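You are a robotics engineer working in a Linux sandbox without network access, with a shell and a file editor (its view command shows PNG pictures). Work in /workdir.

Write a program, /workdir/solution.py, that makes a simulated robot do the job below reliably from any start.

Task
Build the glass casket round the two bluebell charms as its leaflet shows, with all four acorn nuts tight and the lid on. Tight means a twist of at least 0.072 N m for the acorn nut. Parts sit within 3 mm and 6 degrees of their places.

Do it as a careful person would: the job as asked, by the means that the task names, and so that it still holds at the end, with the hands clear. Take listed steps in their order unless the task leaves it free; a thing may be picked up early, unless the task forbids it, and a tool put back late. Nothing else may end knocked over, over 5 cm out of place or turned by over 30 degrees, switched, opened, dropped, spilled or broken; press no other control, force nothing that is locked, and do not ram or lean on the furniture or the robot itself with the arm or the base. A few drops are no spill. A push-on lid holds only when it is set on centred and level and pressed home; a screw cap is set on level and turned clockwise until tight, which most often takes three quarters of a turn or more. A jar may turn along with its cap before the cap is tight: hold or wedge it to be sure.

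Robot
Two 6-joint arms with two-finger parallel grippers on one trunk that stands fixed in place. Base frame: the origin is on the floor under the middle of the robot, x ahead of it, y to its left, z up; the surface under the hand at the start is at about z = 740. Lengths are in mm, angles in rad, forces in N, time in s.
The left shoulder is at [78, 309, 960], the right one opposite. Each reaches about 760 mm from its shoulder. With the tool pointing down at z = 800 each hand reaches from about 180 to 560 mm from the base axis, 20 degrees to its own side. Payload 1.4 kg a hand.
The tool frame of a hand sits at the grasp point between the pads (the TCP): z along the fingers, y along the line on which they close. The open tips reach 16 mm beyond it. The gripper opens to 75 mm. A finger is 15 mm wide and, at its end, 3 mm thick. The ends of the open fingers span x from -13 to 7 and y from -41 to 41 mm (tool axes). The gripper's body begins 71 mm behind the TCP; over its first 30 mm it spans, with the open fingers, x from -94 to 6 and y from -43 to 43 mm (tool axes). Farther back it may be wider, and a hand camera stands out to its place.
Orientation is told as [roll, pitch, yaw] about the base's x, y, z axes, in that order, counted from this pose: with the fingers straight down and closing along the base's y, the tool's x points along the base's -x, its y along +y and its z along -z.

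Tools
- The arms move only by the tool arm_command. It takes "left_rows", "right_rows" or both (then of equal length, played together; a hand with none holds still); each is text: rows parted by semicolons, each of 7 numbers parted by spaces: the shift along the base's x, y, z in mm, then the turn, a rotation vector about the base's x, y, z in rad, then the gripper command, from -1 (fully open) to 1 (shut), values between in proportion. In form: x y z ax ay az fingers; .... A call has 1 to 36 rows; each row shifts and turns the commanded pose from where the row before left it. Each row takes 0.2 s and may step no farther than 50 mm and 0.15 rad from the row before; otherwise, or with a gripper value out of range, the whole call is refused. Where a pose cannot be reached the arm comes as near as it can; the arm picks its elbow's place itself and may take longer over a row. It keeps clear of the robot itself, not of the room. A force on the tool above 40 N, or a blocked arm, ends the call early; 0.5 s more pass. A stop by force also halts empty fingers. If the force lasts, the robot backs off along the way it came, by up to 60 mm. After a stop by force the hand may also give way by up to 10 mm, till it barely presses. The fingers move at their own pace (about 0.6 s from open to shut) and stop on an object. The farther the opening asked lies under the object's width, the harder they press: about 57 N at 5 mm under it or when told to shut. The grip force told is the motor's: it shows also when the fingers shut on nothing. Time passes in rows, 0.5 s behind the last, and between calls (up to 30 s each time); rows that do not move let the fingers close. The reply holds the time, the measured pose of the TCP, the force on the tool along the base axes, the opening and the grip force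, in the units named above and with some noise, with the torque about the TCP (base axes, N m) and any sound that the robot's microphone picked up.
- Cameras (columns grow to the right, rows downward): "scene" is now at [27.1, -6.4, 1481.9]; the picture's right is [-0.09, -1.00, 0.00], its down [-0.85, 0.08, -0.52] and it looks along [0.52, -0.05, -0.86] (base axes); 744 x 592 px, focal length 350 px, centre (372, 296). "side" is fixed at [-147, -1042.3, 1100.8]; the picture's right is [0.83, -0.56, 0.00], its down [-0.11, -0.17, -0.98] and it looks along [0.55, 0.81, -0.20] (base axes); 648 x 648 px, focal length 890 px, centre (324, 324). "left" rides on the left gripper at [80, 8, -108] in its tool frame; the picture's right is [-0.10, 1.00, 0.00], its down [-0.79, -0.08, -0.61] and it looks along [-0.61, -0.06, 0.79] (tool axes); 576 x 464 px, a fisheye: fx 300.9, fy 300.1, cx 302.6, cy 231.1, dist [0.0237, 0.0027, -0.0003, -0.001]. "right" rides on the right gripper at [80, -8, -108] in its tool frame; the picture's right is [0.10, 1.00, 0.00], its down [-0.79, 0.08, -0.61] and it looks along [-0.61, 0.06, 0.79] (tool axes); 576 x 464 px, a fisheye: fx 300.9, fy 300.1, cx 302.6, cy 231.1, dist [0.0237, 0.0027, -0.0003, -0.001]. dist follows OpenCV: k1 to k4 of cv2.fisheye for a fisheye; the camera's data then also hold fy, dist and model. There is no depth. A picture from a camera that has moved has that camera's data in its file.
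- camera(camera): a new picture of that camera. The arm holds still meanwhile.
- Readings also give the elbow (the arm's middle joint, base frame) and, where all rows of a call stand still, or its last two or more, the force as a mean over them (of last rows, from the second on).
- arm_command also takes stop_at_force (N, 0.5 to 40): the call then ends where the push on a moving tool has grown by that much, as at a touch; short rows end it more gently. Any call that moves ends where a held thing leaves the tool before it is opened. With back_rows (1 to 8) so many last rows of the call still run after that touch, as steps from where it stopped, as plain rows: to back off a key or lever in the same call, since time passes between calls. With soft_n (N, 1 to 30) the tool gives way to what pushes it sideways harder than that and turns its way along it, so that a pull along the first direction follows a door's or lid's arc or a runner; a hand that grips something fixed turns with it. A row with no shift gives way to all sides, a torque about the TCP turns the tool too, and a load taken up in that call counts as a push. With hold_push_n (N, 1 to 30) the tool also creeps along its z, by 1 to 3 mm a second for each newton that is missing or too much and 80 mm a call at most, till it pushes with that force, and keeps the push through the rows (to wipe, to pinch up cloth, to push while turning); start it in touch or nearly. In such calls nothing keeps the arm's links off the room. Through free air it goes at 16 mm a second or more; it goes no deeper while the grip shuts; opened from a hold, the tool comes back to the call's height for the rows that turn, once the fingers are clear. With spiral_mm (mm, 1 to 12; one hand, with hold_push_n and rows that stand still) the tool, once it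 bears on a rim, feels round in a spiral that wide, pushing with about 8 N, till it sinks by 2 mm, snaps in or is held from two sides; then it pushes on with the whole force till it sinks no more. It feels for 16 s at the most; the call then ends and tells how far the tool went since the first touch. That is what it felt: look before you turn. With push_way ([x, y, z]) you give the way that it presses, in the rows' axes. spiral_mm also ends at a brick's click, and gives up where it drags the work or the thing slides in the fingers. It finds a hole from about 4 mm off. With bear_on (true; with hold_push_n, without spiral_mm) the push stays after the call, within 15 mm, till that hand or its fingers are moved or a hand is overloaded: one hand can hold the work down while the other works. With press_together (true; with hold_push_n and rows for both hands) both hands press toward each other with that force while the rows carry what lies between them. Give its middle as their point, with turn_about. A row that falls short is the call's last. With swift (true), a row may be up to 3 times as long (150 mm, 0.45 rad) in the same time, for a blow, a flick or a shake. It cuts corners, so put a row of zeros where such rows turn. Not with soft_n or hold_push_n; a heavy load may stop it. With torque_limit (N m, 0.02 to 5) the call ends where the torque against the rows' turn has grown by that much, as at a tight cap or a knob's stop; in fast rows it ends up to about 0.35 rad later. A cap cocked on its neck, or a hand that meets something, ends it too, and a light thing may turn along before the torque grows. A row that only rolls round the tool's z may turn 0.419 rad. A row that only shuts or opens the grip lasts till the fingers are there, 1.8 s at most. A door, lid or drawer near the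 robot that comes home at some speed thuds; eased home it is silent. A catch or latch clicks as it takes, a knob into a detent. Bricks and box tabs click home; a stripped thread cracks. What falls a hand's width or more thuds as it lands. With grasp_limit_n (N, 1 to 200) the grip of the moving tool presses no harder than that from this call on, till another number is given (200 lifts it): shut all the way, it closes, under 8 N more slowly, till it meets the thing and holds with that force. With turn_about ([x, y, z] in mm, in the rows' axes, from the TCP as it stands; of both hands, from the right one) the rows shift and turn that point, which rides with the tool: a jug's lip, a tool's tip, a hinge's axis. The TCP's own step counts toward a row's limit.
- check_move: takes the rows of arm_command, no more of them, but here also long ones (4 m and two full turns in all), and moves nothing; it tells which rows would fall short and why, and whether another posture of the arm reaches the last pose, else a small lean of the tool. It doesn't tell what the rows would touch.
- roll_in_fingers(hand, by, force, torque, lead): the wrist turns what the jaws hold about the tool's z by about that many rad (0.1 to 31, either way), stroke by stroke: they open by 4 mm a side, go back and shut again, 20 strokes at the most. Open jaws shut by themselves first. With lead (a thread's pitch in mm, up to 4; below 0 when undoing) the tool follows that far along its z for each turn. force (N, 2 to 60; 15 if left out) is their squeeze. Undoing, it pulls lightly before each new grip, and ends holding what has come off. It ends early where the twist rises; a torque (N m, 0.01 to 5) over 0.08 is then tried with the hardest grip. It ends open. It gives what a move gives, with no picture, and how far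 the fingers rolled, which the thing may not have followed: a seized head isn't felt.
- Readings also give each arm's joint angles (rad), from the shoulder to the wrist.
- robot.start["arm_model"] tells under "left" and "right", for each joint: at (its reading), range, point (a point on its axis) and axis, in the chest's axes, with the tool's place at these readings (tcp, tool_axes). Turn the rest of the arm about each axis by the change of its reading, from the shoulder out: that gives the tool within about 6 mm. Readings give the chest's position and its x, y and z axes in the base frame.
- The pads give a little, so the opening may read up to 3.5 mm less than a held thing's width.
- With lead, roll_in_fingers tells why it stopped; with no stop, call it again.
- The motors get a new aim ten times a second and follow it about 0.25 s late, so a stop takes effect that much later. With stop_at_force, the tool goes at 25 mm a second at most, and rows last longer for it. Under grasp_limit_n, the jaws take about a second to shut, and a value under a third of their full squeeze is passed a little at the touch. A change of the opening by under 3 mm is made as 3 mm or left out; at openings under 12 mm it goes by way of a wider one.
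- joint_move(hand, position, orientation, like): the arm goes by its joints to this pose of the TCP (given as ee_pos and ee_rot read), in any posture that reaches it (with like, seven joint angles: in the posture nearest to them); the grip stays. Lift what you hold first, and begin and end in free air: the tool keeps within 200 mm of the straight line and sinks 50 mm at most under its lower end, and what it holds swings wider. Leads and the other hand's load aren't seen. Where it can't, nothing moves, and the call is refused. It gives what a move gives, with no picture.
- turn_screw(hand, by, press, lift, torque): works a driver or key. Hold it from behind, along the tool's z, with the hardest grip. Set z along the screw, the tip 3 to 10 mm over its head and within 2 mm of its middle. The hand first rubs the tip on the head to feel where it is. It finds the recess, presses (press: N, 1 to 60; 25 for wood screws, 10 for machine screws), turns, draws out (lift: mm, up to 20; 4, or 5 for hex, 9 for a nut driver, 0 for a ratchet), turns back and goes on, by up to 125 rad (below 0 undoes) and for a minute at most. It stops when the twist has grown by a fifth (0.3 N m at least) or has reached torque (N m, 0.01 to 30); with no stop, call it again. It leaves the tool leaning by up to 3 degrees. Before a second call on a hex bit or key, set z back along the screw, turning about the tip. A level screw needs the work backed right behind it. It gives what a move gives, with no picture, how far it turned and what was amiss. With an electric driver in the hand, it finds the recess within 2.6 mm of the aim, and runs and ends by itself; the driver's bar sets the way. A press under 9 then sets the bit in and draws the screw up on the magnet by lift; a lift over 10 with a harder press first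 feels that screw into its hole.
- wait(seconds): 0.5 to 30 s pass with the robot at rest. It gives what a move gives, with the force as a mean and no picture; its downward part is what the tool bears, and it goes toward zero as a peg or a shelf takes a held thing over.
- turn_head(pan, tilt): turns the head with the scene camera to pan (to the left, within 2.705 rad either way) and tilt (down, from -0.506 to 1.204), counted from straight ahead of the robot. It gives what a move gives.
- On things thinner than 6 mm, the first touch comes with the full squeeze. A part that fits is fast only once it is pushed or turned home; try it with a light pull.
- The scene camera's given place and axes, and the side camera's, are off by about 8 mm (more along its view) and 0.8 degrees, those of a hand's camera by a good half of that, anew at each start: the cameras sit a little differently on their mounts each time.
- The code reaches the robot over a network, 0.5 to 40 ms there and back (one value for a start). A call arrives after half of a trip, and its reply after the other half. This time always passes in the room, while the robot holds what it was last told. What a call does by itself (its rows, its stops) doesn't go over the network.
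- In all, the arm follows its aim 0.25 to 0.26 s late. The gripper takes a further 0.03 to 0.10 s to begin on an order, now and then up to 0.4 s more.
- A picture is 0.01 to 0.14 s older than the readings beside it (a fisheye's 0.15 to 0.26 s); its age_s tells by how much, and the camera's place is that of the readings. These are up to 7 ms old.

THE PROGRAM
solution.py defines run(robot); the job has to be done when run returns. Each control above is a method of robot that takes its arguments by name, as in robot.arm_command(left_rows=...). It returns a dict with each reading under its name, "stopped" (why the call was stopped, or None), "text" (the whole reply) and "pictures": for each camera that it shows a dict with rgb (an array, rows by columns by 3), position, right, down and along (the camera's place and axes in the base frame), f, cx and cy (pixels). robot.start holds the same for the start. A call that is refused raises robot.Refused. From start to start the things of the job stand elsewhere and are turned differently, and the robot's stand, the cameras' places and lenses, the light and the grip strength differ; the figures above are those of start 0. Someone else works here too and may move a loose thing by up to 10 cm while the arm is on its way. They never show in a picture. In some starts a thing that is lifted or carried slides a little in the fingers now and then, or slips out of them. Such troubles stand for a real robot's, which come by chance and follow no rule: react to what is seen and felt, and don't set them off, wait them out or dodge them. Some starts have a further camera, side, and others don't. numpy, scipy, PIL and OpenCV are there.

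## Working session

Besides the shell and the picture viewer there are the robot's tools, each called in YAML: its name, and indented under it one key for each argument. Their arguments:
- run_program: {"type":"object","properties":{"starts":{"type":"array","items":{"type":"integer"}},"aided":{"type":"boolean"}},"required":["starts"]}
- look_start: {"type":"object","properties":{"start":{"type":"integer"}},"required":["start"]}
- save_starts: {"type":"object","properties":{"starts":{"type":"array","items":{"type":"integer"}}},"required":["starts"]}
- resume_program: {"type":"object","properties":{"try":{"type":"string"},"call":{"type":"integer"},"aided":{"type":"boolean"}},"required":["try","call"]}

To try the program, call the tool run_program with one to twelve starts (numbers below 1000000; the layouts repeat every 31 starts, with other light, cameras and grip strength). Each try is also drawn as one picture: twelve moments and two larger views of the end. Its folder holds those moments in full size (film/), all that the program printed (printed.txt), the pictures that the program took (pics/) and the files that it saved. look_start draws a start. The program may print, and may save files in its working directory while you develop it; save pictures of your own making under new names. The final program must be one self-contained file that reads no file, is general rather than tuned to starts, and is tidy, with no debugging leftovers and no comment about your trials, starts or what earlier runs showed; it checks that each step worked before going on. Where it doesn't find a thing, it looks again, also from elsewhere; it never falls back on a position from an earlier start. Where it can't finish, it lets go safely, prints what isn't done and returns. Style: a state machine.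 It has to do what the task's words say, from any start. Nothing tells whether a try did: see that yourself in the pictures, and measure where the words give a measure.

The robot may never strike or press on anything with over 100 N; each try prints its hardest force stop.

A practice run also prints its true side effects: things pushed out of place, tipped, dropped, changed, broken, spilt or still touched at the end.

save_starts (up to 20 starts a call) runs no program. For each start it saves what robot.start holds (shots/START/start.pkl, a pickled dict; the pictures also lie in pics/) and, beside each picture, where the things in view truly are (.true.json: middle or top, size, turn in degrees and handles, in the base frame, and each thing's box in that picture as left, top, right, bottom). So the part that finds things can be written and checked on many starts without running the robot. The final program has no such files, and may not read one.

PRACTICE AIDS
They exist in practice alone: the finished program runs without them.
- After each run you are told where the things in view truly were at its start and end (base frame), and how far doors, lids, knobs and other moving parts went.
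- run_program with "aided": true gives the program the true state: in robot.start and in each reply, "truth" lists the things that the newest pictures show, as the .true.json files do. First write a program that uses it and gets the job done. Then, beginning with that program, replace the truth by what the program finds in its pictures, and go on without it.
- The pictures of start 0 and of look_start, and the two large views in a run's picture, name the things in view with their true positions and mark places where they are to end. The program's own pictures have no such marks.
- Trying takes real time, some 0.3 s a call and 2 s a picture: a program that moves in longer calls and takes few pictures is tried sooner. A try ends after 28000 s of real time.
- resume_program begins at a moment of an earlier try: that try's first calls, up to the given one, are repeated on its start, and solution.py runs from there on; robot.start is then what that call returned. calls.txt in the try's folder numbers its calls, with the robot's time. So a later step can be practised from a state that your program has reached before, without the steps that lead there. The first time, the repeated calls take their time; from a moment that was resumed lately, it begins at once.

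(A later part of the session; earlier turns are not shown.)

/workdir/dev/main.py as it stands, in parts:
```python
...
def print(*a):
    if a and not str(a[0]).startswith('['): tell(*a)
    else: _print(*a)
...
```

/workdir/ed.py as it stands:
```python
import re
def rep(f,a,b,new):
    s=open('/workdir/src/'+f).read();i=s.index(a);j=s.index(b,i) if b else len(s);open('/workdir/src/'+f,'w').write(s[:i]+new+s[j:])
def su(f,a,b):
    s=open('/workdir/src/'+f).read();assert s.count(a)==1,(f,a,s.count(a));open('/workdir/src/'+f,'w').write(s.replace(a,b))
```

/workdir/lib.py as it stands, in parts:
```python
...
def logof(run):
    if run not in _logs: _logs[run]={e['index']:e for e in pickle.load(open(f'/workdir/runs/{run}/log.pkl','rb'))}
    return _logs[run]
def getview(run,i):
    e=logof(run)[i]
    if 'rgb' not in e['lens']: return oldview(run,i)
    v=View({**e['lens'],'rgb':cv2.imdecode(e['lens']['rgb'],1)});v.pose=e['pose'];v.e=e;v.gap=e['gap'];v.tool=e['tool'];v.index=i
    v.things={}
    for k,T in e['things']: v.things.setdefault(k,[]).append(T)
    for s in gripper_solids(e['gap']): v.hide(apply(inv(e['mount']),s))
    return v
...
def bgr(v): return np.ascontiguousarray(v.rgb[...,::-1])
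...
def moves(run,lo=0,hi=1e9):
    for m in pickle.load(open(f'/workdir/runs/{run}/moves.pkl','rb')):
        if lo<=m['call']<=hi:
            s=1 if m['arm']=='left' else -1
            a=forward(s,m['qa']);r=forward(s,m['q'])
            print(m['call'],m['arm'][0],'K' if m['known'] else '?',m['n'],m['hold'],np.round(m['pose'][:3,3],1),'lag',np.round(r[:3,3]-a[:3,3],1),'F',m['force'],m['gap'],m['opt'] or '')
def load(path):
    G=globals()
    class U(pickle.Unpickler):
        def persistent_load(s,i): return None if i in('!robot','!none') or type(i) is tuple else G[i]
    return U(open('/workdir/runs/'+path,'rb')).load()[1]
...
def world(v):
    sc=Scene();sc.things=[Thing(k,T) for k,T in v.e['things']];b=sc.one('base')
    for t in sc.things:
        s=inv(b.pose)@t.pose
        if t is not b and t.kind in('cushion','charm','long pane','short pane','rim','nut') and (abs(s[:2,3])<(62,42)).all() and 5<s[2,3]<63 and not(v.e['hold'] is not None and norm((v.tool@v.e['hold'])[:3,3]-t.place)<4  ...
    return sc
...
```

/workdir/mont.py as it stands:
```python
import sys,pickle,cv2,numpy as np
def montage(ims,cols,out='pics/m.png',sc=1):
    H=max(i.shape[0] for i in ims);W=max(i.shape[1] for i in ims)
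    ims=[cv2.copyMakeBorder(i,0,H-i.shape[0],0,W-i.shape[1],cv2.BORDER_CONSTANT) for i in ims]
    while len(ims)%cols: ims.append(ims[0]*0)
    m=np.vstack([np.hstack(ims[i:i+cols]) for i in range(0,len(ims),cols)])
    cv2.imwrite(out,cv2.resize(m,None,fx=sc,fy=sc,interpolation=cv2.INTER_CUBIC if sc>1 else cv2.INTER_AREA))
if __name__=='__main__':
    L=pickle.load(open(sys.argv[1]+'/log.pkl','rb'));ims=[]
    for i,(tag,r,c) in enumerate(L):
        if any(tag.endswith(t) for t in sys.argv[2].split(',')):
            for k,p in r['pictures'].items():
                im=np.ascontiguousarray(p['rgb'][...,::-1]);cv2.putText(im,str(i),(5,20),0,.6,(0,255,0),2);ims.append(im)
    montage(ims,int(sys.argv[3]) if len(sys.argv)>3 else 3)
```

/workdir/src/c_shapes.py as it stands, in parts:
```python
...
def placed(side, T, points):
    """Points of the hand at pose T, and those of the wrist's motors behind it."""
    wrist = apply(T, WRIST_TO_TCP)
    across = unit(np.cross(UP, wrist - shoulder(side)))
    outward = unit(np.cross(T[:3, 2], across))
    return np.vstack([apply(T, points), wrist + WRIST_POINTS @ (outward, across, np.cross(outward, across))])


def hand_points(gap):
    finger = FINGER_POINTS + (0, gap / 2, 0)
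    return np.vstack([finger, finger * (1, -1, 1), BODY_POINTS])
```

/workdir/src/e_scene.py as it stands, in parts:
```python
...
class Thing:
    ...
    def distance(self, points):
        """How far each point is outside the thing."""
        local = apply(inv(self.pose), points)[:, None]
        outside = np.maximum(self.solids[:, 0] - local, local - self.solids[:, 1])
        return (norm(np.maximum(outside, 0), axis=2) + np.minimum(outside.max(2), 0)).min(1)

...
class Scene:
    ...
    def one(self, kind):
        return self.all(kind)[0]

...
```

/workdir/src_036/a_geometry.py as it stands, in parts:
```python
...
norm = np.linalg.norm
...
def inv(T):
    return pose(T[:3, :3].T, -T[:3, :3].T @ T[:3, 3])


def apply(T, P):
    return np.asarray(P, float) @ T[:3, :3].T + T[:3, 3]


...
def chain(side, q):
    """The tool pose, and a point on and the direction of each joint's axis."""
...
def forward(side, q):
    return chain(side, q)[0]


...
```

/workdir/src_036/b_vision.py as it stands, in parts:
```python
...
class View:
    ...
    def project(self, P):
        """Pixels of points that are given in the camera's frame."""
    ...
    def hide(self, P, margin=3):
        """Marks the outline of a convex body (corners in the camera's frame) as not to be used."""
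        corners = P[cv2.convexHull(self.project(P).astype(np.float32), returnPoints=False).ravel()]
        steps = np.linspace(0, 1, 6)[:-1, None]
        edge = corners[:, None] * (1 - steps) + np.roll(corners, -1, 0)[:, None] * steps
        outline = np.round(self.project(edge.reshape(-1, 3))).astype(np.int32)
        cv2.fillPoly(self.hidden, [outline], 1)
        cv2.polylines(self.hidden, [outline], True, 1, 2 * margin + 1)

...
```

```bash
cd /workdir; export OMP_NUM_THREADS=1; grep -v "^\[[0-9]*\]  \|sight.*True\|CHECKPOINT" runs/036_start67/detail.txt | cut -c1-150 | sed -n '8,200p' | grep -v "STATE" | tail -60
```

```text
[6] leaflet 0.93
[6] leaflet 0.16
[6] bead board 0.38
[46] overview 0 [('charm', array([ 293., -414.])), ('nut', array([ 398., -455.])), ('nut', array([ 512., -480.])), ('nut', array([305., -50.])), ('nut
[74] overview 1 []
[76] overview 2 [('nut', array([323., -69.]))]
[80] site (330.0 -60.0 740.0 yaw 45.0 slant 0.0) 18.91
[80] take lid right tilt 0 cost 7.4 (329.7 -159.6 740.2 yaw -132.6 slant 0.0) -> (376.0 -528.0 740.0 yaw -60.0 slant 0.0)
[99] take nut right tilt 0 cost 6.78 (311.3 -57.8 746.4 yaw 99.3 slant 90.0) -> (297.0 -204.0 746.5 yaw 0.0 slant 90.0)
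[118] take nut right tilt 0 cost 1.31 (322.1 -70.2 746.4 yaw 58.0 slant 90.0) -> (408.5 -150.1 746.5 yaw 60.0 slant 90.0)
[137] take base right tilt 0 cost 0.0 (521.2 -115.5 740.3 yaw 73.1 slant 0.0) -> (330.0 -60.0 740.0 yaw 45.0 slant 0.0)
[159] take cushion left tilt 5 cost 4.56 (434.3 33.9 739.5 yaw 165.9 slant 0.0) -> (327.0 -62.0 752.4 yaw 45.1 slant 0.0)
[194] take charm right tilt 0 cost 5.3 (292.8 -411.0 748.2 yaw -23.5 slant 0.0) -> (309.6 -80.2 762.0 yaw -44.9 slant 0.0)
[244] take charm right tilt -30 cost 16.67 (186.7 -237.1 748.1 yaw 44.0 slant 0.0) -> (424.0 -396.0 740.0 yaw -90.0 slant 0.0)
[269] take charm right tilt 0 cost 6.51 (426.2 -395.7 740.1 yaw -90.3 slant 0.0) -> (346.7 -43.6 762.1 yaw -44.8 slant 0.0)
[294] take rack right tilt 45 cost 33.65 (637.6 81.5 740.0 yaw -121.6 slant 0.0) -> (567.6 36.5 740.0 yaw -145.6 slant 0.0)
[313] take short pane left tilt 20 cost 3.51 (526.0 96.5 748.6 yaw -145.2 slant 0.0) -> (368.9 -23.0 752.0 yaw 135.2 slant 0.0)
[356] take long pane left tilt -15 cost 4.89 (552.9 57.5 747.4 yaw -144.8 slant 0.0) -> (302.4 -36.3 751.7 yaw 44.7 slant 0.0)
[437] take short pane right tilt 40 cost 6.98 (581.6 20.5 748.2 yaw -144.5 slant 0.0) -> (288.1 -95.0 751.7 yaw 131.8 slant 0.0)
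[522] fit_panes: the short pane does not go to its seat
[548] take short pane right tilt 40 cost 6.98 (579.3 21.8 750.8 yaw -144.9 slant 0.9) -> (289.7 -98.4 752.1 yaw 133.3 slant 0.0)
[711] fit_panes: the short pane does not go to its seat
[734] take short pane right tilt 40 cost 6.98 (581.6 20.3 747.7 yaw -144.5 slant 1.2) -> (299.0 -108.7 751.9 yaw 139.9 slant 0.0)
[875] take long pane right tilt 40 cost 7.02 (607.2 -20.3 747.8 yaw -144.3 slant 0.0) -> (380.9 -92.6 751.7 yaw -116.2 slant 0.0)
[935] take rack right tilt 45 cost 12.73 (565.6 38.2 739.7 yaw -144.1 slant 0.0) -> (618.1 66.9 740.0 yaw -121.6 slant 0.0)
[950] take nut right tilt 45 cost 15.61 (508.9 -484.3 746.4 yaw 43.6 slant 90.0) -> (259.5 -186.1 746.5 yaw 120.0 slant 90.0)
[975] take rim right tilt 0 cost 0.33 (391.5 -272.5 756.3 yaw -133.8 slant 0.0) -> (355.3 -73.0 797.7 yaw -112.5 slant 0.0)
[1003] take nut left tilt 40 cost 10.93 (255.5 -184.5 746.4 yaw 76.2 slant 90.0) -> (412.0 48.0 741.6 yaw -120.0 slant 15.0)
[1026] take nut right tilt 0 cost 6.14 (414.0 47.8 740.0 yaw -0.0 slant 0.0) -> (343.4 -6.3 801.9 yaw 16.0 slant 0.0)
[1155] take nut right tilt 0 cost 1.07 (293.7 -208.8 746.4 yaw 18.3 slant 90.0) -> (297.0 -204.0 746.5 yaw 0.0 slant 90.0)
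[1178] take nut right tilt -30 cost 8.3 (298.1 -204.7 746.4 yaw -2.4 slant 90.0) -> (304.0 -204.0 741.1 yaw -40.0 slant 10.0)
[1203] take nut right tilt 0 cost 0.36 (306.5 -209.6 740.0 yaw -0.0 slant 0.0) -> (300.3 -110.7 801.8 yaw 158.2 slant 0.0)
[1220] fit_nuts: the nut has swung too far in the fingers
[1233] take nut right tilt 0 cost 0.36 (229.5 -121.5 740.0 yaw 0.0 slant 0.0) -> (309.5 -120.2 801.6 yaw 80.8 slant 0.0)
[1351] take nut right tilt 0 cost 1.07 (393.3 -458.0 746.4 yaw 18.9 slant 90.0) -> (297.0 -204.0 746.5 yaw 0.0 slant 90.0)
[1373] take nut right tilt -30 cost 8.28 (295.7 -203.2 746.4 yaw -2.3 slant 90.0) -> (304.0 -204.0 741.1 yaw -40.0 slant 10.0)
[1408] take nut right tilt 0 cost 1.73 (307.5 -199.4 740.0 yaw 0.0 slant 0.0) -> (377.6 -142.2 801.3 yaw 146.4 slant 0.0)
[1561] take nut right tilt -15 cost 12.59 (406.6 -152.6 746.4 yaw 61.8 slant 90.0) -> (297.0 -204.0 746.5 yaw 0.0 slant 90.0)
[1588] take nut right tilt -25 cost 8.57 (296.7 -199.5 746.4 yaw -40.4 slant 90.0) -> (304.0 -204.0 741.6 yaw -40.0 slant 15.0)
    result = _quantile(arr,
                       quantiles=q,
    ...<2 lines>...
                       out=out,
                       weights=wgt)
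    slices_having_nans = np.isnan(arr[-1, ...])
                                  ~~~^^^^^^^^^
IndexError: index -1 is out of bounds for axis 0 with size 0
```

```bash
cd /workdir; export OMP_NUM_THREADS=1; python3 - <<'E'
from ed import *
rep('b_vision.py','        corners = P[cv2.convexHull(self.project(P)','        edge = corners','''        ahead, behind = P[P[:, 2] >= 5], P[P[:, 2] < 5]
        if not len(ahead):
            return
        P = np.vstack([ahead] + [a + (b - a) * (a[2] - 5) / (a[2] - b[2]) for a in ahead for b in behind])
        corners = P[cv2.convexHull((100 * P[:, :2] / P[:, 2:]).astype(np.float32), returnPoints=False).ravel()]
        corners, steps = corners / norm(corners, axis=1)[:, None], np.linspace(0, 1, 12)[:-1, None]
''')
E
awk -F'[][]' '$2>=437 && $2<=525' runs/036_start67/detail.txt | cut -c1-130 | grep -v CHECK; awk -F'[][]' '$2>=875 && $2<=935' runs/036_start67/detail.txt | cut -c1-130 | grep -v CHECK
cat > t7.py <<'E'
from lib import *
ims=[]
run='036_start67';L=list(logof(run))
for i in [k for k in L if 445<k<522][:4]+[k for k in L if 885<k<935][:2]:
    v=getview(run,i);sc=world(v);b=sc.one('base')
    a=bgr(v);cv2.putText(a,f'{i}',(5,22),0,.7,(0,0,255),2);ims.append(a)
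montage(ims,3)
E
python3 t7.py
```

```text
[437] sight left base True (0.09 0.20 -0.16 | 0.00 0.00 0.06) 13 13
[437]    inspect long pane 0.35 114 (0.26 0.12 -0.19 | -0.03 -0.02 0.19)
[437] STATE fit_panes 912 759.8
[437] take short pane right tilt 40 cost 6.98 (581.6 20.5 748.2 yaw -144.5 slant 0.0) -> (288.1 -95.0 751.7 yaw 131.8 slant 0.0)
[440] sight right rack True (-3.72 -0.89 -0.56 | 0.00 0.00 -0.06) None 14
[440]    confirm short pane 0.57 (0.48 0.24 -0.00 | 0.12 0.08 -0.09)
[449] sight right base True (0.21 -0.90 0.58 | 0.00 0.00 0.25) 13 13
[449]    miss [  0.1   -0.38 -17.38] [-0.05 -0.23  0.9 ]
[458] sight right base True (-0.56 0.14 0.11 | 0.00 0.00 -0.09) 13 13
[458]    miss [-1.01  0.09 -0.52] [-0.21  0.1  -0.11]
[463] sight right base True (0.27 -0.03 -0.04 | 0.00 0.00 -0.00) 13 13
[463]    miss [-0.06 -0.3  -0.1 ] [0.03 0.05 0.1 ]
[467]    entry -2.58 (0.11 0.19 -2.58 | -0.09 0.01 -0.32)
[470]    end 34.13 (-0.04 0.04 34.13 | -0.23 0.01 -0.46)
[473] sight right base True (0.88 -0.69 -0.23 | 0.00 0.00 0.04) None 15
[473]    miss [  1.16  -0.08 -46.29] [ 0.45 -0.14  0.32]
[482] sight right base True (-0.54 0.34 0.26 | 0.00 0.00 0.10) 15 15
[482]    miss [-0.76  0.25 -0.27] [-0.04 -0.1  -0.01]
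[491] sight right base True (0.05 -0.16 -0.20 | 0.00 0.00 -0.04) 15 15
[491]    miss [ 0.18  0.1  -1.16] [ 0.01  0.07 -0.01]
[495]    entry 2.12 (1.94 1.49 2.12 | 0.42 -0.39 -0.11)
[497]    wiggle -5.19 (1.16 -0.60 -5.19 | -0.23 0.15 -0.07)
[500]    end 31.04 (1.31 -0.35 31.04 | -0.17 0.09 -0.04)
[504] sight right base True (0.67 -1.48 -0.42 | 0.00 0.00 1.20) None 16
[504]    miss [  0.63  -0.67 -16.88] [0.17 0.06 1.51]
[509] sight right base True (-0.02 0.45 0.43 | 0.00 0.00 0.06) 16 16
[509]    miss [0.53 0.68 1.97] [ 0.13 -0.2  -0.21]
[513] sight right base True (-0.34 0.08 -0.12 | 0.00 0.00 -0.01) 16 16
[513]    miss [-0.34 -0.02  0.07] [ 0.03 -0.1   0.09]
[518]    entry -3.0 (0.08 0.21 -3.00 | 0.13 -0.23 -0.22)
[521]    end 33.34 (-0.42 0.22 33.34 | 0.19 -0.29 -0.26)
[522] fit_panes: the short pane does not go to its seat
[522] STATE recover 1084 874.8
[524] sight right rack True (0.78 0.32 0.08 | 0.00 0.00 -0.26) None 17
[524]    miss [  1.85  -1.05 -53.19] [-0.19 -0.1   0.26]
[875] sight right base True (0.98 -0.01 0.02 | 0.00 0.00 0.02) 32 32
[875]    inspect short pane 0.4 145 (0.10 -0.24 0.61 | 0.11 -0.38 -0.31)
[875] STATE fit_panes 1717 1258.1
[875] take long pane right tilt 40 cost 7.02 (607.2 -20.3 747.8 yaw -144.3 slant 0.0) -> (380.9 -92.6 751.7 yaw -116.2 slant 0.0)
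[878] sight right rack True (0.41 0.09 -0.12 | 0.00 0.00 0.23) None 33
[878]    confirm long pane 0.36 (-0.28 -0.15 0.00 | 0.17 0.13 0.17)
[886] sight right base True (0.37 -1.00 -0.69 | 0.00 0.00 -0.18) 32 32
[886]    miss [  0.87  -0.38 -16.89] [0.17 0.05 0.12]
[897] sight right base True (2.94 -0.25 -0.27 | 0.00 0.00 2.41) 32 34
[897]    miss [6.77 3.45 4.43] [ 0.89 -0.86  2.42]
[904] sight right base True (0.10 1.25 0.34 | 0.00 0.00 0.61) 34 34
[904]    miss [0.32 1.56 0.23] [-0.08  0.03  0.53]
[910] sight right base True (0.61 0.07 0.01 | 0.00 0.00 0.11) 34 34
[910]    miss [ 0.69  0.1  -0.19] [ 0.18 -0.15  0.16]
[917] sight right base True (0.27 -0.06 -0.03 | 0.00 0.00 0.05) 34 34
[917]    miss [0.18 0.24 0.69] [ 0.08 -0.02  0.01]
[924]    entry -1.02 (1.25 2.07 -1.02 | 1.16 -1.41 0.24)
[929]    end -0.9 (2.98 1.82 -0.90 | 0.45 -0.44 -0.02)
[933] sight right base True (3.64 3.50 -0.09 | 0.00 0.00 0.69) None 35
[935] sight right base True (0.72 -0.25 0.28 | 0.00 0.00 0.14) 35 35
[935]    inspect long pane 0.43 164 (-0.76 0.51 0.31 | 0.08 -0.36 -0.03)
[935] STATE fit_panes 1809 1328.4
[935] STATE return_rack 1809 1328.4
[935] take rack right tilt 45 cost 12.73 (565.6 38.2 739.7 yaw -144.1 slant 0.0) -> (618.1 66.9 740.0 yaw -121.6 slant 0.0)
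```

View /workdir/pics/m.png

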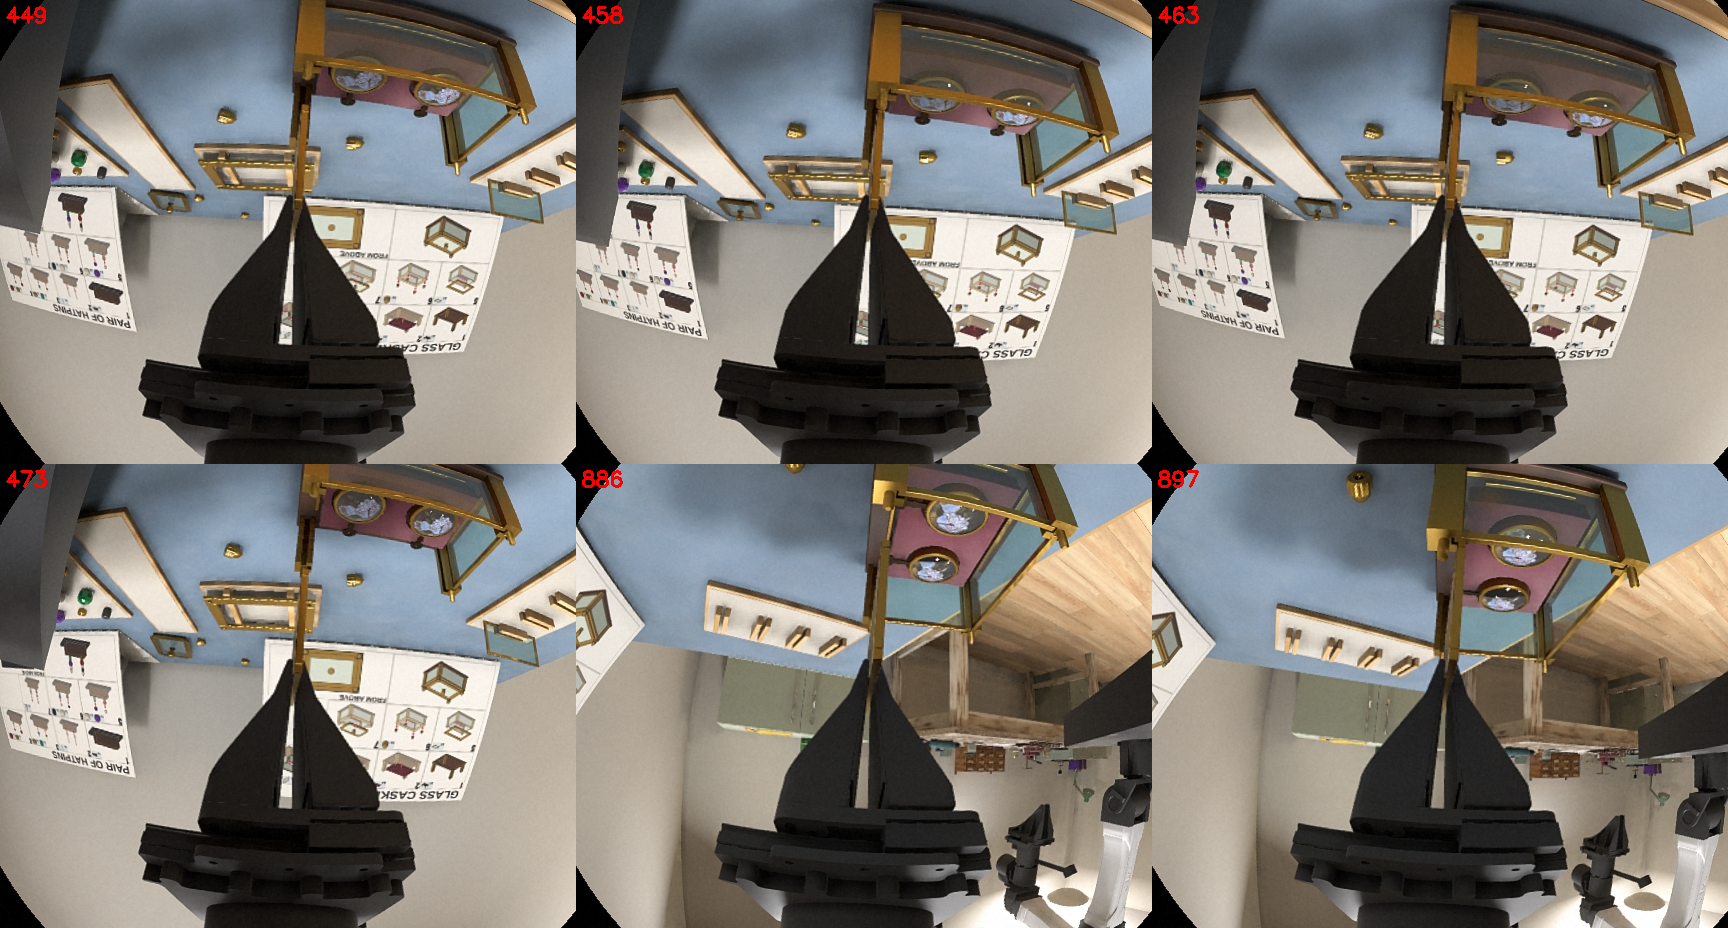

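```bash
cd /workdir; export OMP_NUM_THREADS=1; python3 - <<'E'
from lib import *
moves('036_start67',464,471);moves('036_start67',497,501);moves('036_start67',886,897)
for m in pickle.load(open('runs/036_start67/moves.pkl','rb')):
    if m['call'] in(467,470,500,521): 
        T,P,A=chain(-1,m['q']);print(m['q'],m['qa'],P[2:5],T[:3,2])
E
awk -F'[][]' '$2>=548 && $2<=875' runs/036_start67/detail.txt | grep "end\|entry\|wiggle" | cut -c1-100; sed -n '468,470p' runs/036_start67/calls.txt | cut -c1-250; ls runs/036_start67 | grep -v ck_
```

```text
464 r K 1 1 [284.7 -91.9 845.6] lag [ 0.1 -0.6  0.6] F [ 0.2 -0.5  0.3] 1.9 
465 r K 1 1 [285.1 -91.5 842.4] lag [ 0.3  0.2 -0.1] F [-0.1 -1.6  0.7] 1.9 
466 r K 1 1 [285.1 -91.7 840.5] lag [0.7 0.6 0.5] F [ 0.9 -0.2 -0.7] 1.9 
467 r K 1 1 [284.9 -92.  838.6] lag [1.2 0.4 1.1] F [0.3 2.9 0.7] 1.9 
468 r K 10 1 [284.7 -92.1 832. ] lag [ 0.7  0.9 31.4] F [ 0.5  0.2 -0.1] 1.9 
469 r K 1 1 [284.7 -92.1 832. ] lag [ 0.7  0.9 33.9] F [-0.1  0.  -0.2] 1.9 
470 r K 1 1 [284.7 -92.1 832. ] lag [ 0.7  0.9 36.4] F [ 0.7  1.2 -0.3] 1.9 
471 r K 15 1 [284.1 -92.9 893.4] lag [ 0.   0.2 30.2] F [ 0.2 -0.7 -1.4] 1.9 
497 r ? 1 1 [286.4 -93.4 835.9] lag [ 0.9 -0.4  4.7] F [ 0.6  0.1 -0.4] 1.9 
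498 r ? 9 1 [286.5 -93.1 828.7] lag [ 2.1 -0.6 31.9] F [ 0.1 -0.7  0.1] 1.9 
499 r ? 1 1 [286.5 -93.1 828.7] lag [ 2.1 -0.6 34.4] F [ 1.  -0.2  0.8] 1.9 
500 r ? 1 1 [286.5 -93.1 828.7] lag [ 2.1 -0.6 36.9] F [1.2 0.3 0.9] 1.9 
501 r ? 15 1 [287.  -92.7 894.4] lag [ 2.4 -0.1 31.4] F [ 0.1  0.1 -1.3] 1.9 
887 r K 6 1 [379.1 -96.9 849.1] lag [-0.5  0.2  3.7] F [-1.3 -1.5  4.1] 1.9 
888 r K 1 1 [379.  -95.1 847.8] lag [0.1 2.1 6.9] F [-5.2 -4.1  5.2] 1.9 
889 r K 1 1 [380.6 -96.4 846.8] lag [1.7 3.4 9. ] F [-2.2 -1.3  4. ] 1.9 
890 r K 1 1 [380.9 -96.1 846.7] lag [ 3.5  5.4 11.1] F [-2.  -1.9  3.6] 1.9 
891 r K 1 1 [380.9 -96.2 846.3] lag [ 5.2  7.5 12.8] F [-2.  -2.7  5.4] 1.9 
892 r K 1 1 [381.  -96.4 846.2] lag [ 7.3  8.9 14.4] F [-1.3 -2.7  5.3] 1.9 
893 r K 1 1 [ 375.5 -101.7  839.9] lag [3.9 4.8 9.7] F [-2.2 -0.7  3.6] 1.9 
894 r K 1 1 [ 376.5 -100.8  839.7] lag [1.6 1.7 4.7] F [-1.9 -1.1  0.9] 1.9 
895 r K 1 1 [376.3 -99.3 840.3] lag [-0.4 -0.7  0.4] F [-1.9 -0.6  1.8] 1.9 
896 r K 0 1 [376.3 -99.3 840. ] lag [-0.5 -0.7  0.1] F [-1.1 -0.6  0.9] 1.9 
[0.99 0.39 2.   0.97 2.24 1.89] [0.99 0.39 2.   0.96 2.24 1.89] [[ 126.13 -199.37 1204.16]
 [ 242.22  -22.73 1066.52]
 [ 233.66  -35.74  994.18]] [ 0.43 -0.48 -0.77]
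[0.99 0.41 2.01 0.95 2.24 1.9 ] [0.99 0.49 2.06 0.8  2.24 1.88] [[ 128.07 -195.78 1202.44]
 [ 241.75  -21.71 1059.6 ]
 [ 233.04  -35.04  987.33]] [ 0.43 -0.48 -0.76]
[0.98 0.41 2.02 0.92 2.24 1.88] [0.98 0.49 2.07 0.78 2.23 1.88] [[ 129.39 -195.95 1202.19]
 [ 243.72  -24.5  1056.74]
 [ 235.39  -37.    984.28]] [ 0.43 -0.48 -0.77]
[0.99 0.39 2.04 0.9  2.25 1.86] [0.98 0.48 2.08 0.76 2.25 1.85] [[ 125.86 -200.32 1204.54]
 [ 239.54  -28.3  1059.25]
 [ 232.11  -39.54  986.49]] [ 0.44 -0.46 -0.77]
[613]    entry -1.23 (0.36 0.03 -1.23 | -0.11 0.04 -0.08)
[616]    end 36.59 (0.37 0.01 36.59 | -0.19 -0.04 -0.08)
[680]    entry -6.66 (0.13 0.37 -6.66 | -0.17 -0.14 0.33)
[683]    end 34.16 (0.18 0.24 34.16 | -0.20 -0.11 0.40)
[707]    entry -2.99 (-0.42 -0.08 -2.99 | 0.31 -0.34 0.16)
[710]    end 34.83 (-0.29 -0.00 34.83 | 0.31 -0.34 0.18)
[725]    entry -3.29 (0.41 0.14 -3.29 | 0.01 -0.20 0.09)
[731]    end -0.57 (2.15 1.14 -0.57 | 0.56 -1.06 0.07)
[803]    entry 2.02 (0.24 0.29 2.02 | -0.27 -1.05 -0.15)
[806]    wiggle 2.1 (1.11 0.17 2.10 | -0.91 -1.57 -0.01)
[809]    wiggle 2.18 (1.98 1.93 2.18 | -1.77 -1.04 0.69)
[865]    entry -1.59 (0.12 -0.44 -1.59 | 0.05 -0.20 0.15)
[869]    end 2.92 (0.68 -1.17 2.92 | -0.41 -0.40 0.17)
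468 810.2 s arm_command
469 811.2 s arm_command
470 812.1 s arm_command
calls.txt
detail.txt
film
film.png
log.pkl
moves.pkl
pics
printed.txt
solution.py
truth0.pkl
```

```bash
cd /workdir; export OMP_NUM_THREADS=1; cat > t7.py <<'E'
from lib import *
slab=Thing('slab',np.eye(4))
ok=[];bad=[]
for d in sorted(glob.glob('runs/03[56]_*')):
    if not os.path.exists(d+'/moves.pkl'): continue
    for m in pickle.load(open(d+'/moves.pkl','rb')):
        s=1 if m['arm']=='left' else -1
        a=forward(s,m['qa']);r=forward(s,m['q']);lag=r[:3,3]-a[:3,3]
        P=placed(s,r,hand_points(m['gap']));D=slab.distance(P);j=D.argmin()
        e=(d[5:],m['call'],m['arm'][0],round(D.min(),1),apply(inv(r),P[j]).round(),P[j].round(),lag.round(),m['force'],r[:3,3].round())
        if norm(lag)>14 and norm(m['force'])<3.5: bad.append(e)
        elif D.min()<45: ok.append(e)
last=None
for e in bad:
    if last is None or e[0]!=last[0] or e[1]-last[1]>15: print(*e)
    last=e
print('OK')
last={}
for e in sorted(ok,key=lambda e:e[3]):
    k=(e[0],e[1]//30)
    if k not in last and len(last)<14: print(*e);last[k]=1
E
python3 t7.py
```

```text
036_start62 100 r 198.2 [ 107.  -19. -118.] [351.  22. 917.] [ -9.  -4. -15.] [-0.8 -1.1 -2.8] [468. -22. 815.]
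036_start62 1045 r 5.5 [ -77.    0. -210.] [158. 150. 895.] [ 7.  3. 13.] [-0.1 -0.5  3. ] [340. 153. 765.]
036_start62 1657 r 71.9 [ 107.  -19. -118.] [227. -56. 879.] [10.  5. 11.] [ 0.2 -0.6  2.7] [375. -38. 819.]
036_start65 127 l 328.5 [  7. -43. -86.] [483. 134. 906.] [ -8.   2. -14.] [ 0.1  0.4 -2.8] [530. 111. 824.]
036_start65 197 r 349.0 [ 107.  -19. -118.] [ 504. -347.  801.] [ -4.   0. -15.] [ 1.5  0.  -1.3] [ 658. -382.  772.]
036_start65 1717 r 59.4 [ 107.  -19. -118.] [214. -46. 868.] [ 6.  9. 11.] [-1.6 -0.3  2.1] [363. -58. 807.]
036_start66 118 l 270.7 [ 107.  -19. -118.] [426. 142. 886.] [ -9.   4. -19.] [ 0.3 -0.3 -2.7] [569. 124. 815.]
036_start67 146 r 261.8 [ 104.   24. -118.] [ 412. -249.  938.] [ -7.  -3. -12.] [ 0.7  0.5 -2.7] [ 462. -158.  816.]
036_start67 432 l 98.8 [ 88.  23. -98.] [249. -46. 921.] [-5. -3. 13.] [-0.2  0.  -0.4] [302. -23. 800.]
036_start67 468 r 5.9 [ 107.  -19. -118.] [161.  14. 854.] [ 1.  1. 31.] [ 0.5  0.2 -0.1] [281. -90. 832.]
036_start67 498 r 7.7 [ 107.  -19. -118.] [163.  11. 851.] [ 2. -1. 32.] [ 0.1 -0.7  0.1] [284. -92. 829.]
036_start67 519 r 4.2 [ 107.  -19. -118.] [159.   8. 853.] [-1.  1. 31.] [-0.2  0.5 -0.1] [283. -93. 831.]
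036_start67 614 r 4.0 [ 107.  -19. -118.] [159.  -3. 855.] [-1.  1. 35.] [ 1.  -0.3  0.8] [287. -97. 834.]
036_start67 681 r 3.4 [ 107.  -19. -118.] [158. -14. 852.] [ 1. -0. 35.] [-0.7  1.   0.8] [ 291. -102.  831.]
036_start67 708 r 2.5 [ 107.  -19. -118.] [158. -18. 853.] [-1.  1. 33.] [-0.5 -0.6  0.6] [ 292. -103.  832.]
036_start67 815 r 5.6 [ 107.  -19. -118.] [161. -56. 872.] [ 1.  8. 12.] [-0.7 -0.1  0.2] [ 308. -117.  851.]
036_start67 870 r 7.6 [ 107.  -19. -118.] [163. -67. 822.] [-3.  6. 16.] [-0.6 -0.1 -0.3] [ 312. -121.  801.]
036_start67 1196 r 10.8 [  85.  -22. -136.] [ 161. -115.  801.] [  2.   1. -26.] [-1.2  0.1 -0.4] [ 297. -199.  780.]
036_start67 1386 r 8.8 [  85.  -22. -136.] [ 164. -107.  809.] [ 2.  6. 28.] [-0.3  0.6  1. ] [ 299. -192.  786.]
036_start67 1610 r 8.3 [  85.  -22. -136.] [ 163. -115.  832.] [  -1.   -4. -111.] [ 0.2 -0.2 -1.2] [ 297. -202.  807.]
036_start68 102 l 228.1 [ 104.   24. -118.] [380. 182. 928.] [ -4.   1. -14.] [ 0.2 -0.9 -3.3] [490. 170. 814.]
036_start69 116 l 291.3 [  7.  43. -71.] [446. 151. 883.] [ -8.   2. -15.] [-0.1  0.3 -3. ] [490. 157. 813.]
036_start70 100 l 276.4 [  7. -43. -86.] [431. 106. 900.] [ -5.   3. -14.] [ 0.7 -0.2 -3. ] [476. 107. 815.]
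036_start71 105 l 329.0 [  7.  43. -71.] [484. 131. 883.] [ -7.   3. -16.] [-0.6 -0.1 -2.4] [523. 131. 809.]
036_start73 99 r 208.8 [ 107.  -19. -118.] [363. -62. 909.] [ -8.  -4. -14.] [-0.1 -1.2 -1.9] [488. -77. 810.]
036_start73 1785 r 61.7 [  -6.  -41. -212.] [ 213. -148.  911.] [10.  7.  9.] [0.  0.8 1.5] [366. -41. 803.]
036_start75 107 l 295.8 [ 107.  -19. -118.] [451.  80. 874.] [-12.   6. -20.] [ 0.5 -1.  -2.6] [604.  96. 828.]
036_start75 123 l 355.4 [-94.  43. -71.] [510. 221. 846.] [ -9.   4. -19.] [ 1.3 -0.8 -2.5] [558. 111. 809.]
036_start75 504 r 97.8 [ 107.  -19. -118.] [253.  58. 879.] [-1.  0. 14.] [-0.6 -1.6  0.5] [399.  66. 812.]
036_start75 521 l 120.2 [  -8.  -51. -273.] [255. -99. 957.] [ 3. -6. 14.] [-0.8  1.8  0.6] [ 384. -251.  763.]
036_start76 100 l 306.5 [-94. -43. -86.] [461.  52. 907.] [ -6.   6. -12.] [ 1.1 -1.1 -1. ] [524. 141. 827.]
OK
036_start67 651 r 1.1 [ 107.  -19. -118.] [156. -12. 869.] [ 1. -0.  3.] [ 0.7  1.2 -0.8] [ 288. -101.  848.]
036_start67 824 r 1.5 [ 107.  -19. -118.] [157. -60. 873.] [1. 9. 8.] [-0.5  0.6 -0.5] [ 302. -124.  849.]
036_start67 700 r 1.6 [ 107.  -19. -118.] [157. -18. 873.] [-1. -0. -1.] [ 0.5  0.6 -0.7] [ 291. -103.  852.]
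036_start62 1047 r 2.2 [ -77.    0. -210.] [157. 150. 890.] [ 8.  1. 13.] [-1.2 -3.3  3.9] [341. 151. 763.]
036_start67 745 r 2.3 [ 107.  -19. -118.] [157. -17. 887.] [-1.  2.  1.] [0.3 0.4 0.2] [ 292. -102.  865.]
036_start67 781 r 2.3 [ 107.  -19. -118.] [157. -42. 869.] [-3.  2. -2.] [-0.1  2.5  0.1] [ 300. -112.  848.]
036_start67 602 r 2.5 [ 107.  -19. -118.] [158.  -3. 867.] [-2.  1. -3.] [-0.1 -1.4 -1.2] [286. -97. 846.]
036_start67 755 r 2.6 [ 107.  -19. -118.] [158. -23. 870.] [-4.  3. -3.] [ 0.   1.6 -1.6] [ 294. -105.  849.]
036_start67 660 r 2.9 [ 107.  -19. -118.] [158. -13. 871.] [-2.  0.  2.] [ 0.   0.9 -0.6] [ 290. -102.  849.]
036_start67 487 r 3.5 [ 107.  -19. -118.] [159.  11. 872.] [-0.  1.  2.] [1.2 3.  0.6] [281. -91. 851.]
036_start67 581 r 3.7 [ 107.  -19. -118.] [159.   2. 867.] [-3.  2. -4.] [-0.4 -0.3 -1. ] [284. -96. 846.]
036_start67 560 r 4.5 [ 107.  -19. -118.] [160.   9. 886.] [-0.  1.  1.] [0.2 0.4 0.3] [283. -92. 864.]
036_start67 516 r 4.7 [ 107.  -19. -118.] [160.   7. 865.] [-1.  0.  1.] [-0.1 -0.5  0.7] [283. -94. 842.]
036_start67 451 r 4.9 [ 107.  -19. -118.] [160.  12. 867.] [ 0.  1. -0.] [-0.2  0.4  0.3] [282. -90. 846.]
```

```bash
cd /workdir; export OMP_NUM_THREADS=1; awk -F'[][]' '$2>=46 && $2<=232' runs/036_start64/detail.txt | cut -c1-140 | grep -v "CHECK\|study\|review" | head -60; python3 - <<'E'
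from lib import *
moves('036_start64',122,160)
E
```

```text
[46] overview 0 [('charm', array([ 696., -152.])), ('charm', array([ 310., -351.])), ('nut', array([ 276., -230.])), ('nut', array([ 310., -
[73] STATE place_base 202 191.5
[73] site (340.0 90.0 740.0 yaw 0.0 slant 0.0) 10.24
[73] take cushion right tilt 5 cost 4.33 (329.7 110.4 740.2 yaw -11.4 slant 0.0) -> (328.0 -516.0 740.0 yaw 30.0 slant 0.0)
[75] sight right cushion True (-0.39 1.20 0.35 | 0.00 0.00 0.22) 0 0
[85]    hold cushion 0.4 97 (-0.24 -0.02 -0.80 | 0.50 -0.42 -0.04) 0.4 (0.02 0.01 0.02 | 0.02 -0.02 0.01)
[94]    down (0.14 -0.27 0.12 | -0.18 -0.03 -0.10)
[96] STATE place_base 253 244.0
[96] take nut left tilt 0 cost 0.04 (369.5 41.8 746.4 yaw 176.5 slant 90.0) -> (297.9 -27.5 746.5 yaw 30.0 slant 90.0)
[99]    confirm nut 0.68 [1.24 1.52 0.56]
[99]    refit nut 1.22 (1.42 1.25 -0.00 | -0.00 0.00 -0.09)
[107]    touch 1.08 (0.35 -1.28 1.08 | -0.14 -0.23 0.06)
[116]    down (-1.15 -1.07 3.69 | 0.19 0.05 -0.24)
[118] STATE place_base 283 285.6
[118] take base left tilt 0 cost 0.0 (508.1 90.6 740.1 yaw -84.9 slant 0.0) -> (340.0 90.0 740.0 yaw 0.0 slant 0.0)
[120] sight left base True (0.30 -0.51 0.37 | 0.00 0.00 -0.12) 2 2
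[131]    hold base 0.55 238 (0.73 -0.29 -0.54 | 0.30 0.01 -0.01) 0.55 (0.02 -0.01 0.02 | -0.00 -0.03 -0.00)
[140]    down (-0.89 -0.59 2.20 | 0.33 0.18 -0.30)
[144] sight left base True (-0.10 0.04 1.24 | 0.00 0.00 -0.05) None 4
[144] STATE place_base 316 319.9
[144] STATE fit_cushion 316 319.9
[144] take cushion right tilt 5 cost 4.89 (328.1 -516.3 740.0 yaw 29.9 slant 0.0) -> (339.0 89.4 752.8 yaw 179.7 slant 0.0)
[147] sight right cushion True (-1.32 -0.11 0.10 | 0.00 0.00 -0.11) None 5
[155]    hold cushion 0.25 97 (0.18 0.00 -0.52 | 0.58 -2.13 0.52) 0.41 (1.56 -0.06 -0.18 | 0.69 -3.57 0.84)
[155] sight right base True (0.54 2.01 -0.35 | 0.00 0.00 0.24) 4 4
[155]    miss [ -3.7    1.58 -36.64] [-0.6   7.01  0.67]
[158] STOP arm_command stopped in row 3 (right hand): the force on the tool passed its limit at 40 N (the readings are from after the stop);
[160]    hold cushion 0.29 98 (-0.61 0.13 -0.48 | -0.48 -2.74 -0.03) 0.4 (0.32 -0.24 0.78 | -0.83 -1.75 -0.39)
[160] sight right base True (-2.51 1.75 0.34 | 0.00 0.00 -0.61) 4 4
[160]    miss [-9.01  2.72 -5.78] [ 0.12  4.52 -0.5 ]
[170]    hold cushion 0.37 98 (-0.45 0.06 0.57 | 0.38 -0.53 -0.23) 0.37 (-0.02 0.01 0.03 | 0.09 0.05 -0.00)
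[170] sight right base True (1.12 -0.96 -0.67 | 0.00 0.00 -0.14) 4 4
[170]    miss [ 0.48 -1.76 -2.93] [ 0.2   0.75 -0.39]
[180]    hold cushion 0.37 98 (0.03 0.04 0.02 | -0.21 -0.07 0.06) 0.37 (0.01 -0.00 -0.02 | -0.02 -0.01 -0.00)
[180] sight right base True (1.37 -1.62 0.40 | 0.00 0.00 0.03) 4 6
[180]    miss [-0.14 -2.42 -1.63] [-0.36  0.71  0.28]
[190]    hold cushion 0.35 98 (0.56 -0.15 -0.86 | -0.10 0.67 -0.22) 0.35 (-0.01 -0.00 0.01 | 0.00 0.01 0.00)
[190] sight right base True (1.53 -1.04 0.58 | 0.00 0.00 -0.29) 6 7
[190]    miss [ 0.68 -1.79 -1.31] [-0.55 -0.18 -0.28]
[200]    hold cushion 0.35 98 (-0.06 0.03 0.08 | -0.22 0.03 -0.10) 0.35 (0.03 -0.01 -0.07 | 0.05 -0.05 0.02)
[200] sight right base True (0.65 -0.46 -0.37 | 0.00 0.00 -0.23) 7 8
[200]    miss [ 0.6  -1.65 -0.93] [-0.36  0.13 -0.44]
[214] sight right base False (0.00 0.00 0.00 | 0.00 0.00 0.00) None None
[214] fit_cushion: the base is not where it was
[214] STATE recover 418 407.1
[220] sight left base True (1.63 -1.51 0.30 | 0.00 0.00 1.52) None 9
[220] STATE fit_cushion 429 422.5
[220] take cushion left tilt 5 cost 9.0 (335.7 46.7 752.6 yaw 177.0 slant 0.0) -> (335.7 46.7 752.6 yaw 177.0 slant 0.0)
[222] sight left base True (-0.97 -0.69 0.33 | 0.00 0.00 0.09) 9 9
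[222]    confirm cushion 0.42 (-0.50 -0.50 -0.05 | -0.12 -0.19 -0.21)
[226] STOP arm_command stopped in row 4 (left hand): the held thing left the tool; the commanded pose is now the measured one
[226] fit_cushion: the cushion slipped out of the fingers
[226] STATE recover 440 432.4
[231] SOUND ['heard: thud']
[232] sight left cushion False (0.00 0.00 0.00 | 0.00 0.00 0.00) None None
[232]    rough cushion 0.07 (-89.50 85.50 0.00 | 0.00 0.00 60.13)
[232] sight left cushion False (0.00 0.00 0.00 | 0.00 0.00 0.00) None None
[232]    fallen cushion 0.11 (253.7 115.6 792.7 yaw 70.8 slant 41.1)
122 l K 1 1 [467.4 143.5 790.8] lag [ 0.3 -1.1  4.1] F [ 5.  -1.8 -1.4] 34.2 
123 l K 1 1 [466.3 143.6 790.4] lag [-0.4  0.8  2.5] F [-1.7  1.5  0.2] 34.2 
124 l K 1 1 [466.4 144.6 790.7] lag [-0.7  1.7  1.1] F [-0.3 -0.6  0.8] 34.2 
125 l K 1 1 [467.  143.4 792.7] lag [-0.3  2.2  1.8] F [-2.6  2.6  0.6] 34.2 
126 l K 1 0 [467.1 143.3 793.5] lag [-0.2  2.1  0.8] F [-1.4  0.5  0.1] 34.2 
127 l K 0 2 [466.7 143.  793. ] lag [-0.5  2.1  0.3] F [-0.7  0.7  0. ] 11.8 {'grasp_limit_n': 60}
128 l K 7 1 [461.9 145.  817.9] lag [ -4.8   5.8 -10.3] F [ 5.1 -3.2 -3.2] 11.8 
129 l K 1 1 [465.9 143.3 824.9] lag [-6.   5.  -8.4] F [ 1.3 -0.5 -2.8] 11.8 
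130 l K 22 2 [281.3  56.6 812.8] lag [-3.2  3.1 -4.8] F [ 1.2 -0.2 -3.8] 11.8 
132 l K 1 1 [285.9  51.  806.1] lag [-1.7  0.9 -0.4] F [-0.2 -0.7 -0.8] 11.8 
133 l K 1 1 [283.   53.  800.7] lag [-3.1  0.9 -1.5] F [-1.3  2.  -2.3] 11.8 
134 l K 1 1 [282.6  53.4 797.3] lag [-4.2  1.3 -2.4] F [-0.8  0.9 -2.7] 11.8 
135 l K 1 1 [282.8  53.2 795.2] lag [-4.7  1.5 -2. ] F [-0.8  1.  -2.6] 11.8 
136 l K 1 1 [283.3  52.7 795. ] lag [-4.8  1.2  0.3] F [-1.8  1.3 -1.9] 11.8 
137 l K 1 1 [283.5  52.5 794.8] lag [-5.   0.9  2.7] F [-0.4  0.6  0.2] 11.8 
138 l K 1 1 [283.6  52.6 794.5] lag [-5.2  0.8  4.9] F [-1.4 -0.1  0.3] 11.8 
139 l K 1 1 [283.7  52.6 794. ] lag [-4.9  1.   6.9] F [-1.5  2.2  3.7] 11.8 
140 l K 1 1 [283.5  52.4 793.9] lag [-4.9  1.   9.3] F [-2.6  1.6  4.8] 11.8 
141 l K 0 2 [284.   52.3 785.9] lag [-4.3  1.   1.3] F [-0.8  0.1  0.3] 33.8 
142 l K 7 1 [286.1  51.  833.6] lag [-2.  -0.2 -2.4] F [ 1.4 -1.4 -0.5] 33.8 
143 l K 0 1 [286.1  51.3 833.7] lag [-2.   0.2 -2.3] F [-0.4 -0.6 -0.7] 33.8 
145 l K 22 2 [203.2 501.3 998.5] lag [ 2.6  1.7 -1.5] F [ 0.8 -0.3 -0.1] 33.8 
146 r K 18 2 [ 327.7 -517.3  803.4] lag [-0.  -0.4  2.1] F [-1.3 -0.3  1. ] 74.6 
148 r K 7 1 [ 328.3 -515.7  763.6] lag [1.4 0.2 2.2] F [-1.1 -0.1  0. ] 74.6 
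149 r K 1 1 [ 327.5 -515.   758.5] lag [1.7 0.5 1.3] F [ 0.  -0.4  0.2] 74.6 
150 r K 1 0 [ 327.5 -514.8  758.6] lag [1.6 0.6 0.1] F [ 0.  -0.3 -0.3] 74.6 
151 r K 0 2 [ 327.2 -515.2  758.6] lag [1.2 0.1 0.1] F [ 0.9 -0.5  0.8] 57.6 {'grasp_limit_n': 35}
152 r K 7 1 [ 325.1 -513.9  790.5] lag [-1.   1.4 -3.1] F [ 0.2 -0.3 -3. ] 57.6 
154 r K 47 2 [341.3  90.  810.3] lag [ 2.3  1.2 19.9] F [0.3 0.9 8.2] 57.6 
156 r ? 9 1 [339.8  93.  790.7] lag [ 2.8 -0.2 15.8] F [ 0.8 -0.7  9.7] 57.6 
157 r ? 2 1 [341.4  92.8 787.9] lag [ 5.1  0.8 30. ] F [ 1.2 -0.9 14.6] 57.6 
158 r ? 2 1 [344.5  91.2 779.1] lag [0. 0. 0.] F [3.2 3.6 0. ] 57.6 
159 r ? 0 1 [344.9  91.1 778.7] lag [ 0.2  0.1 -0.4] F [3.1 3.7 1. ] 57.6 
```

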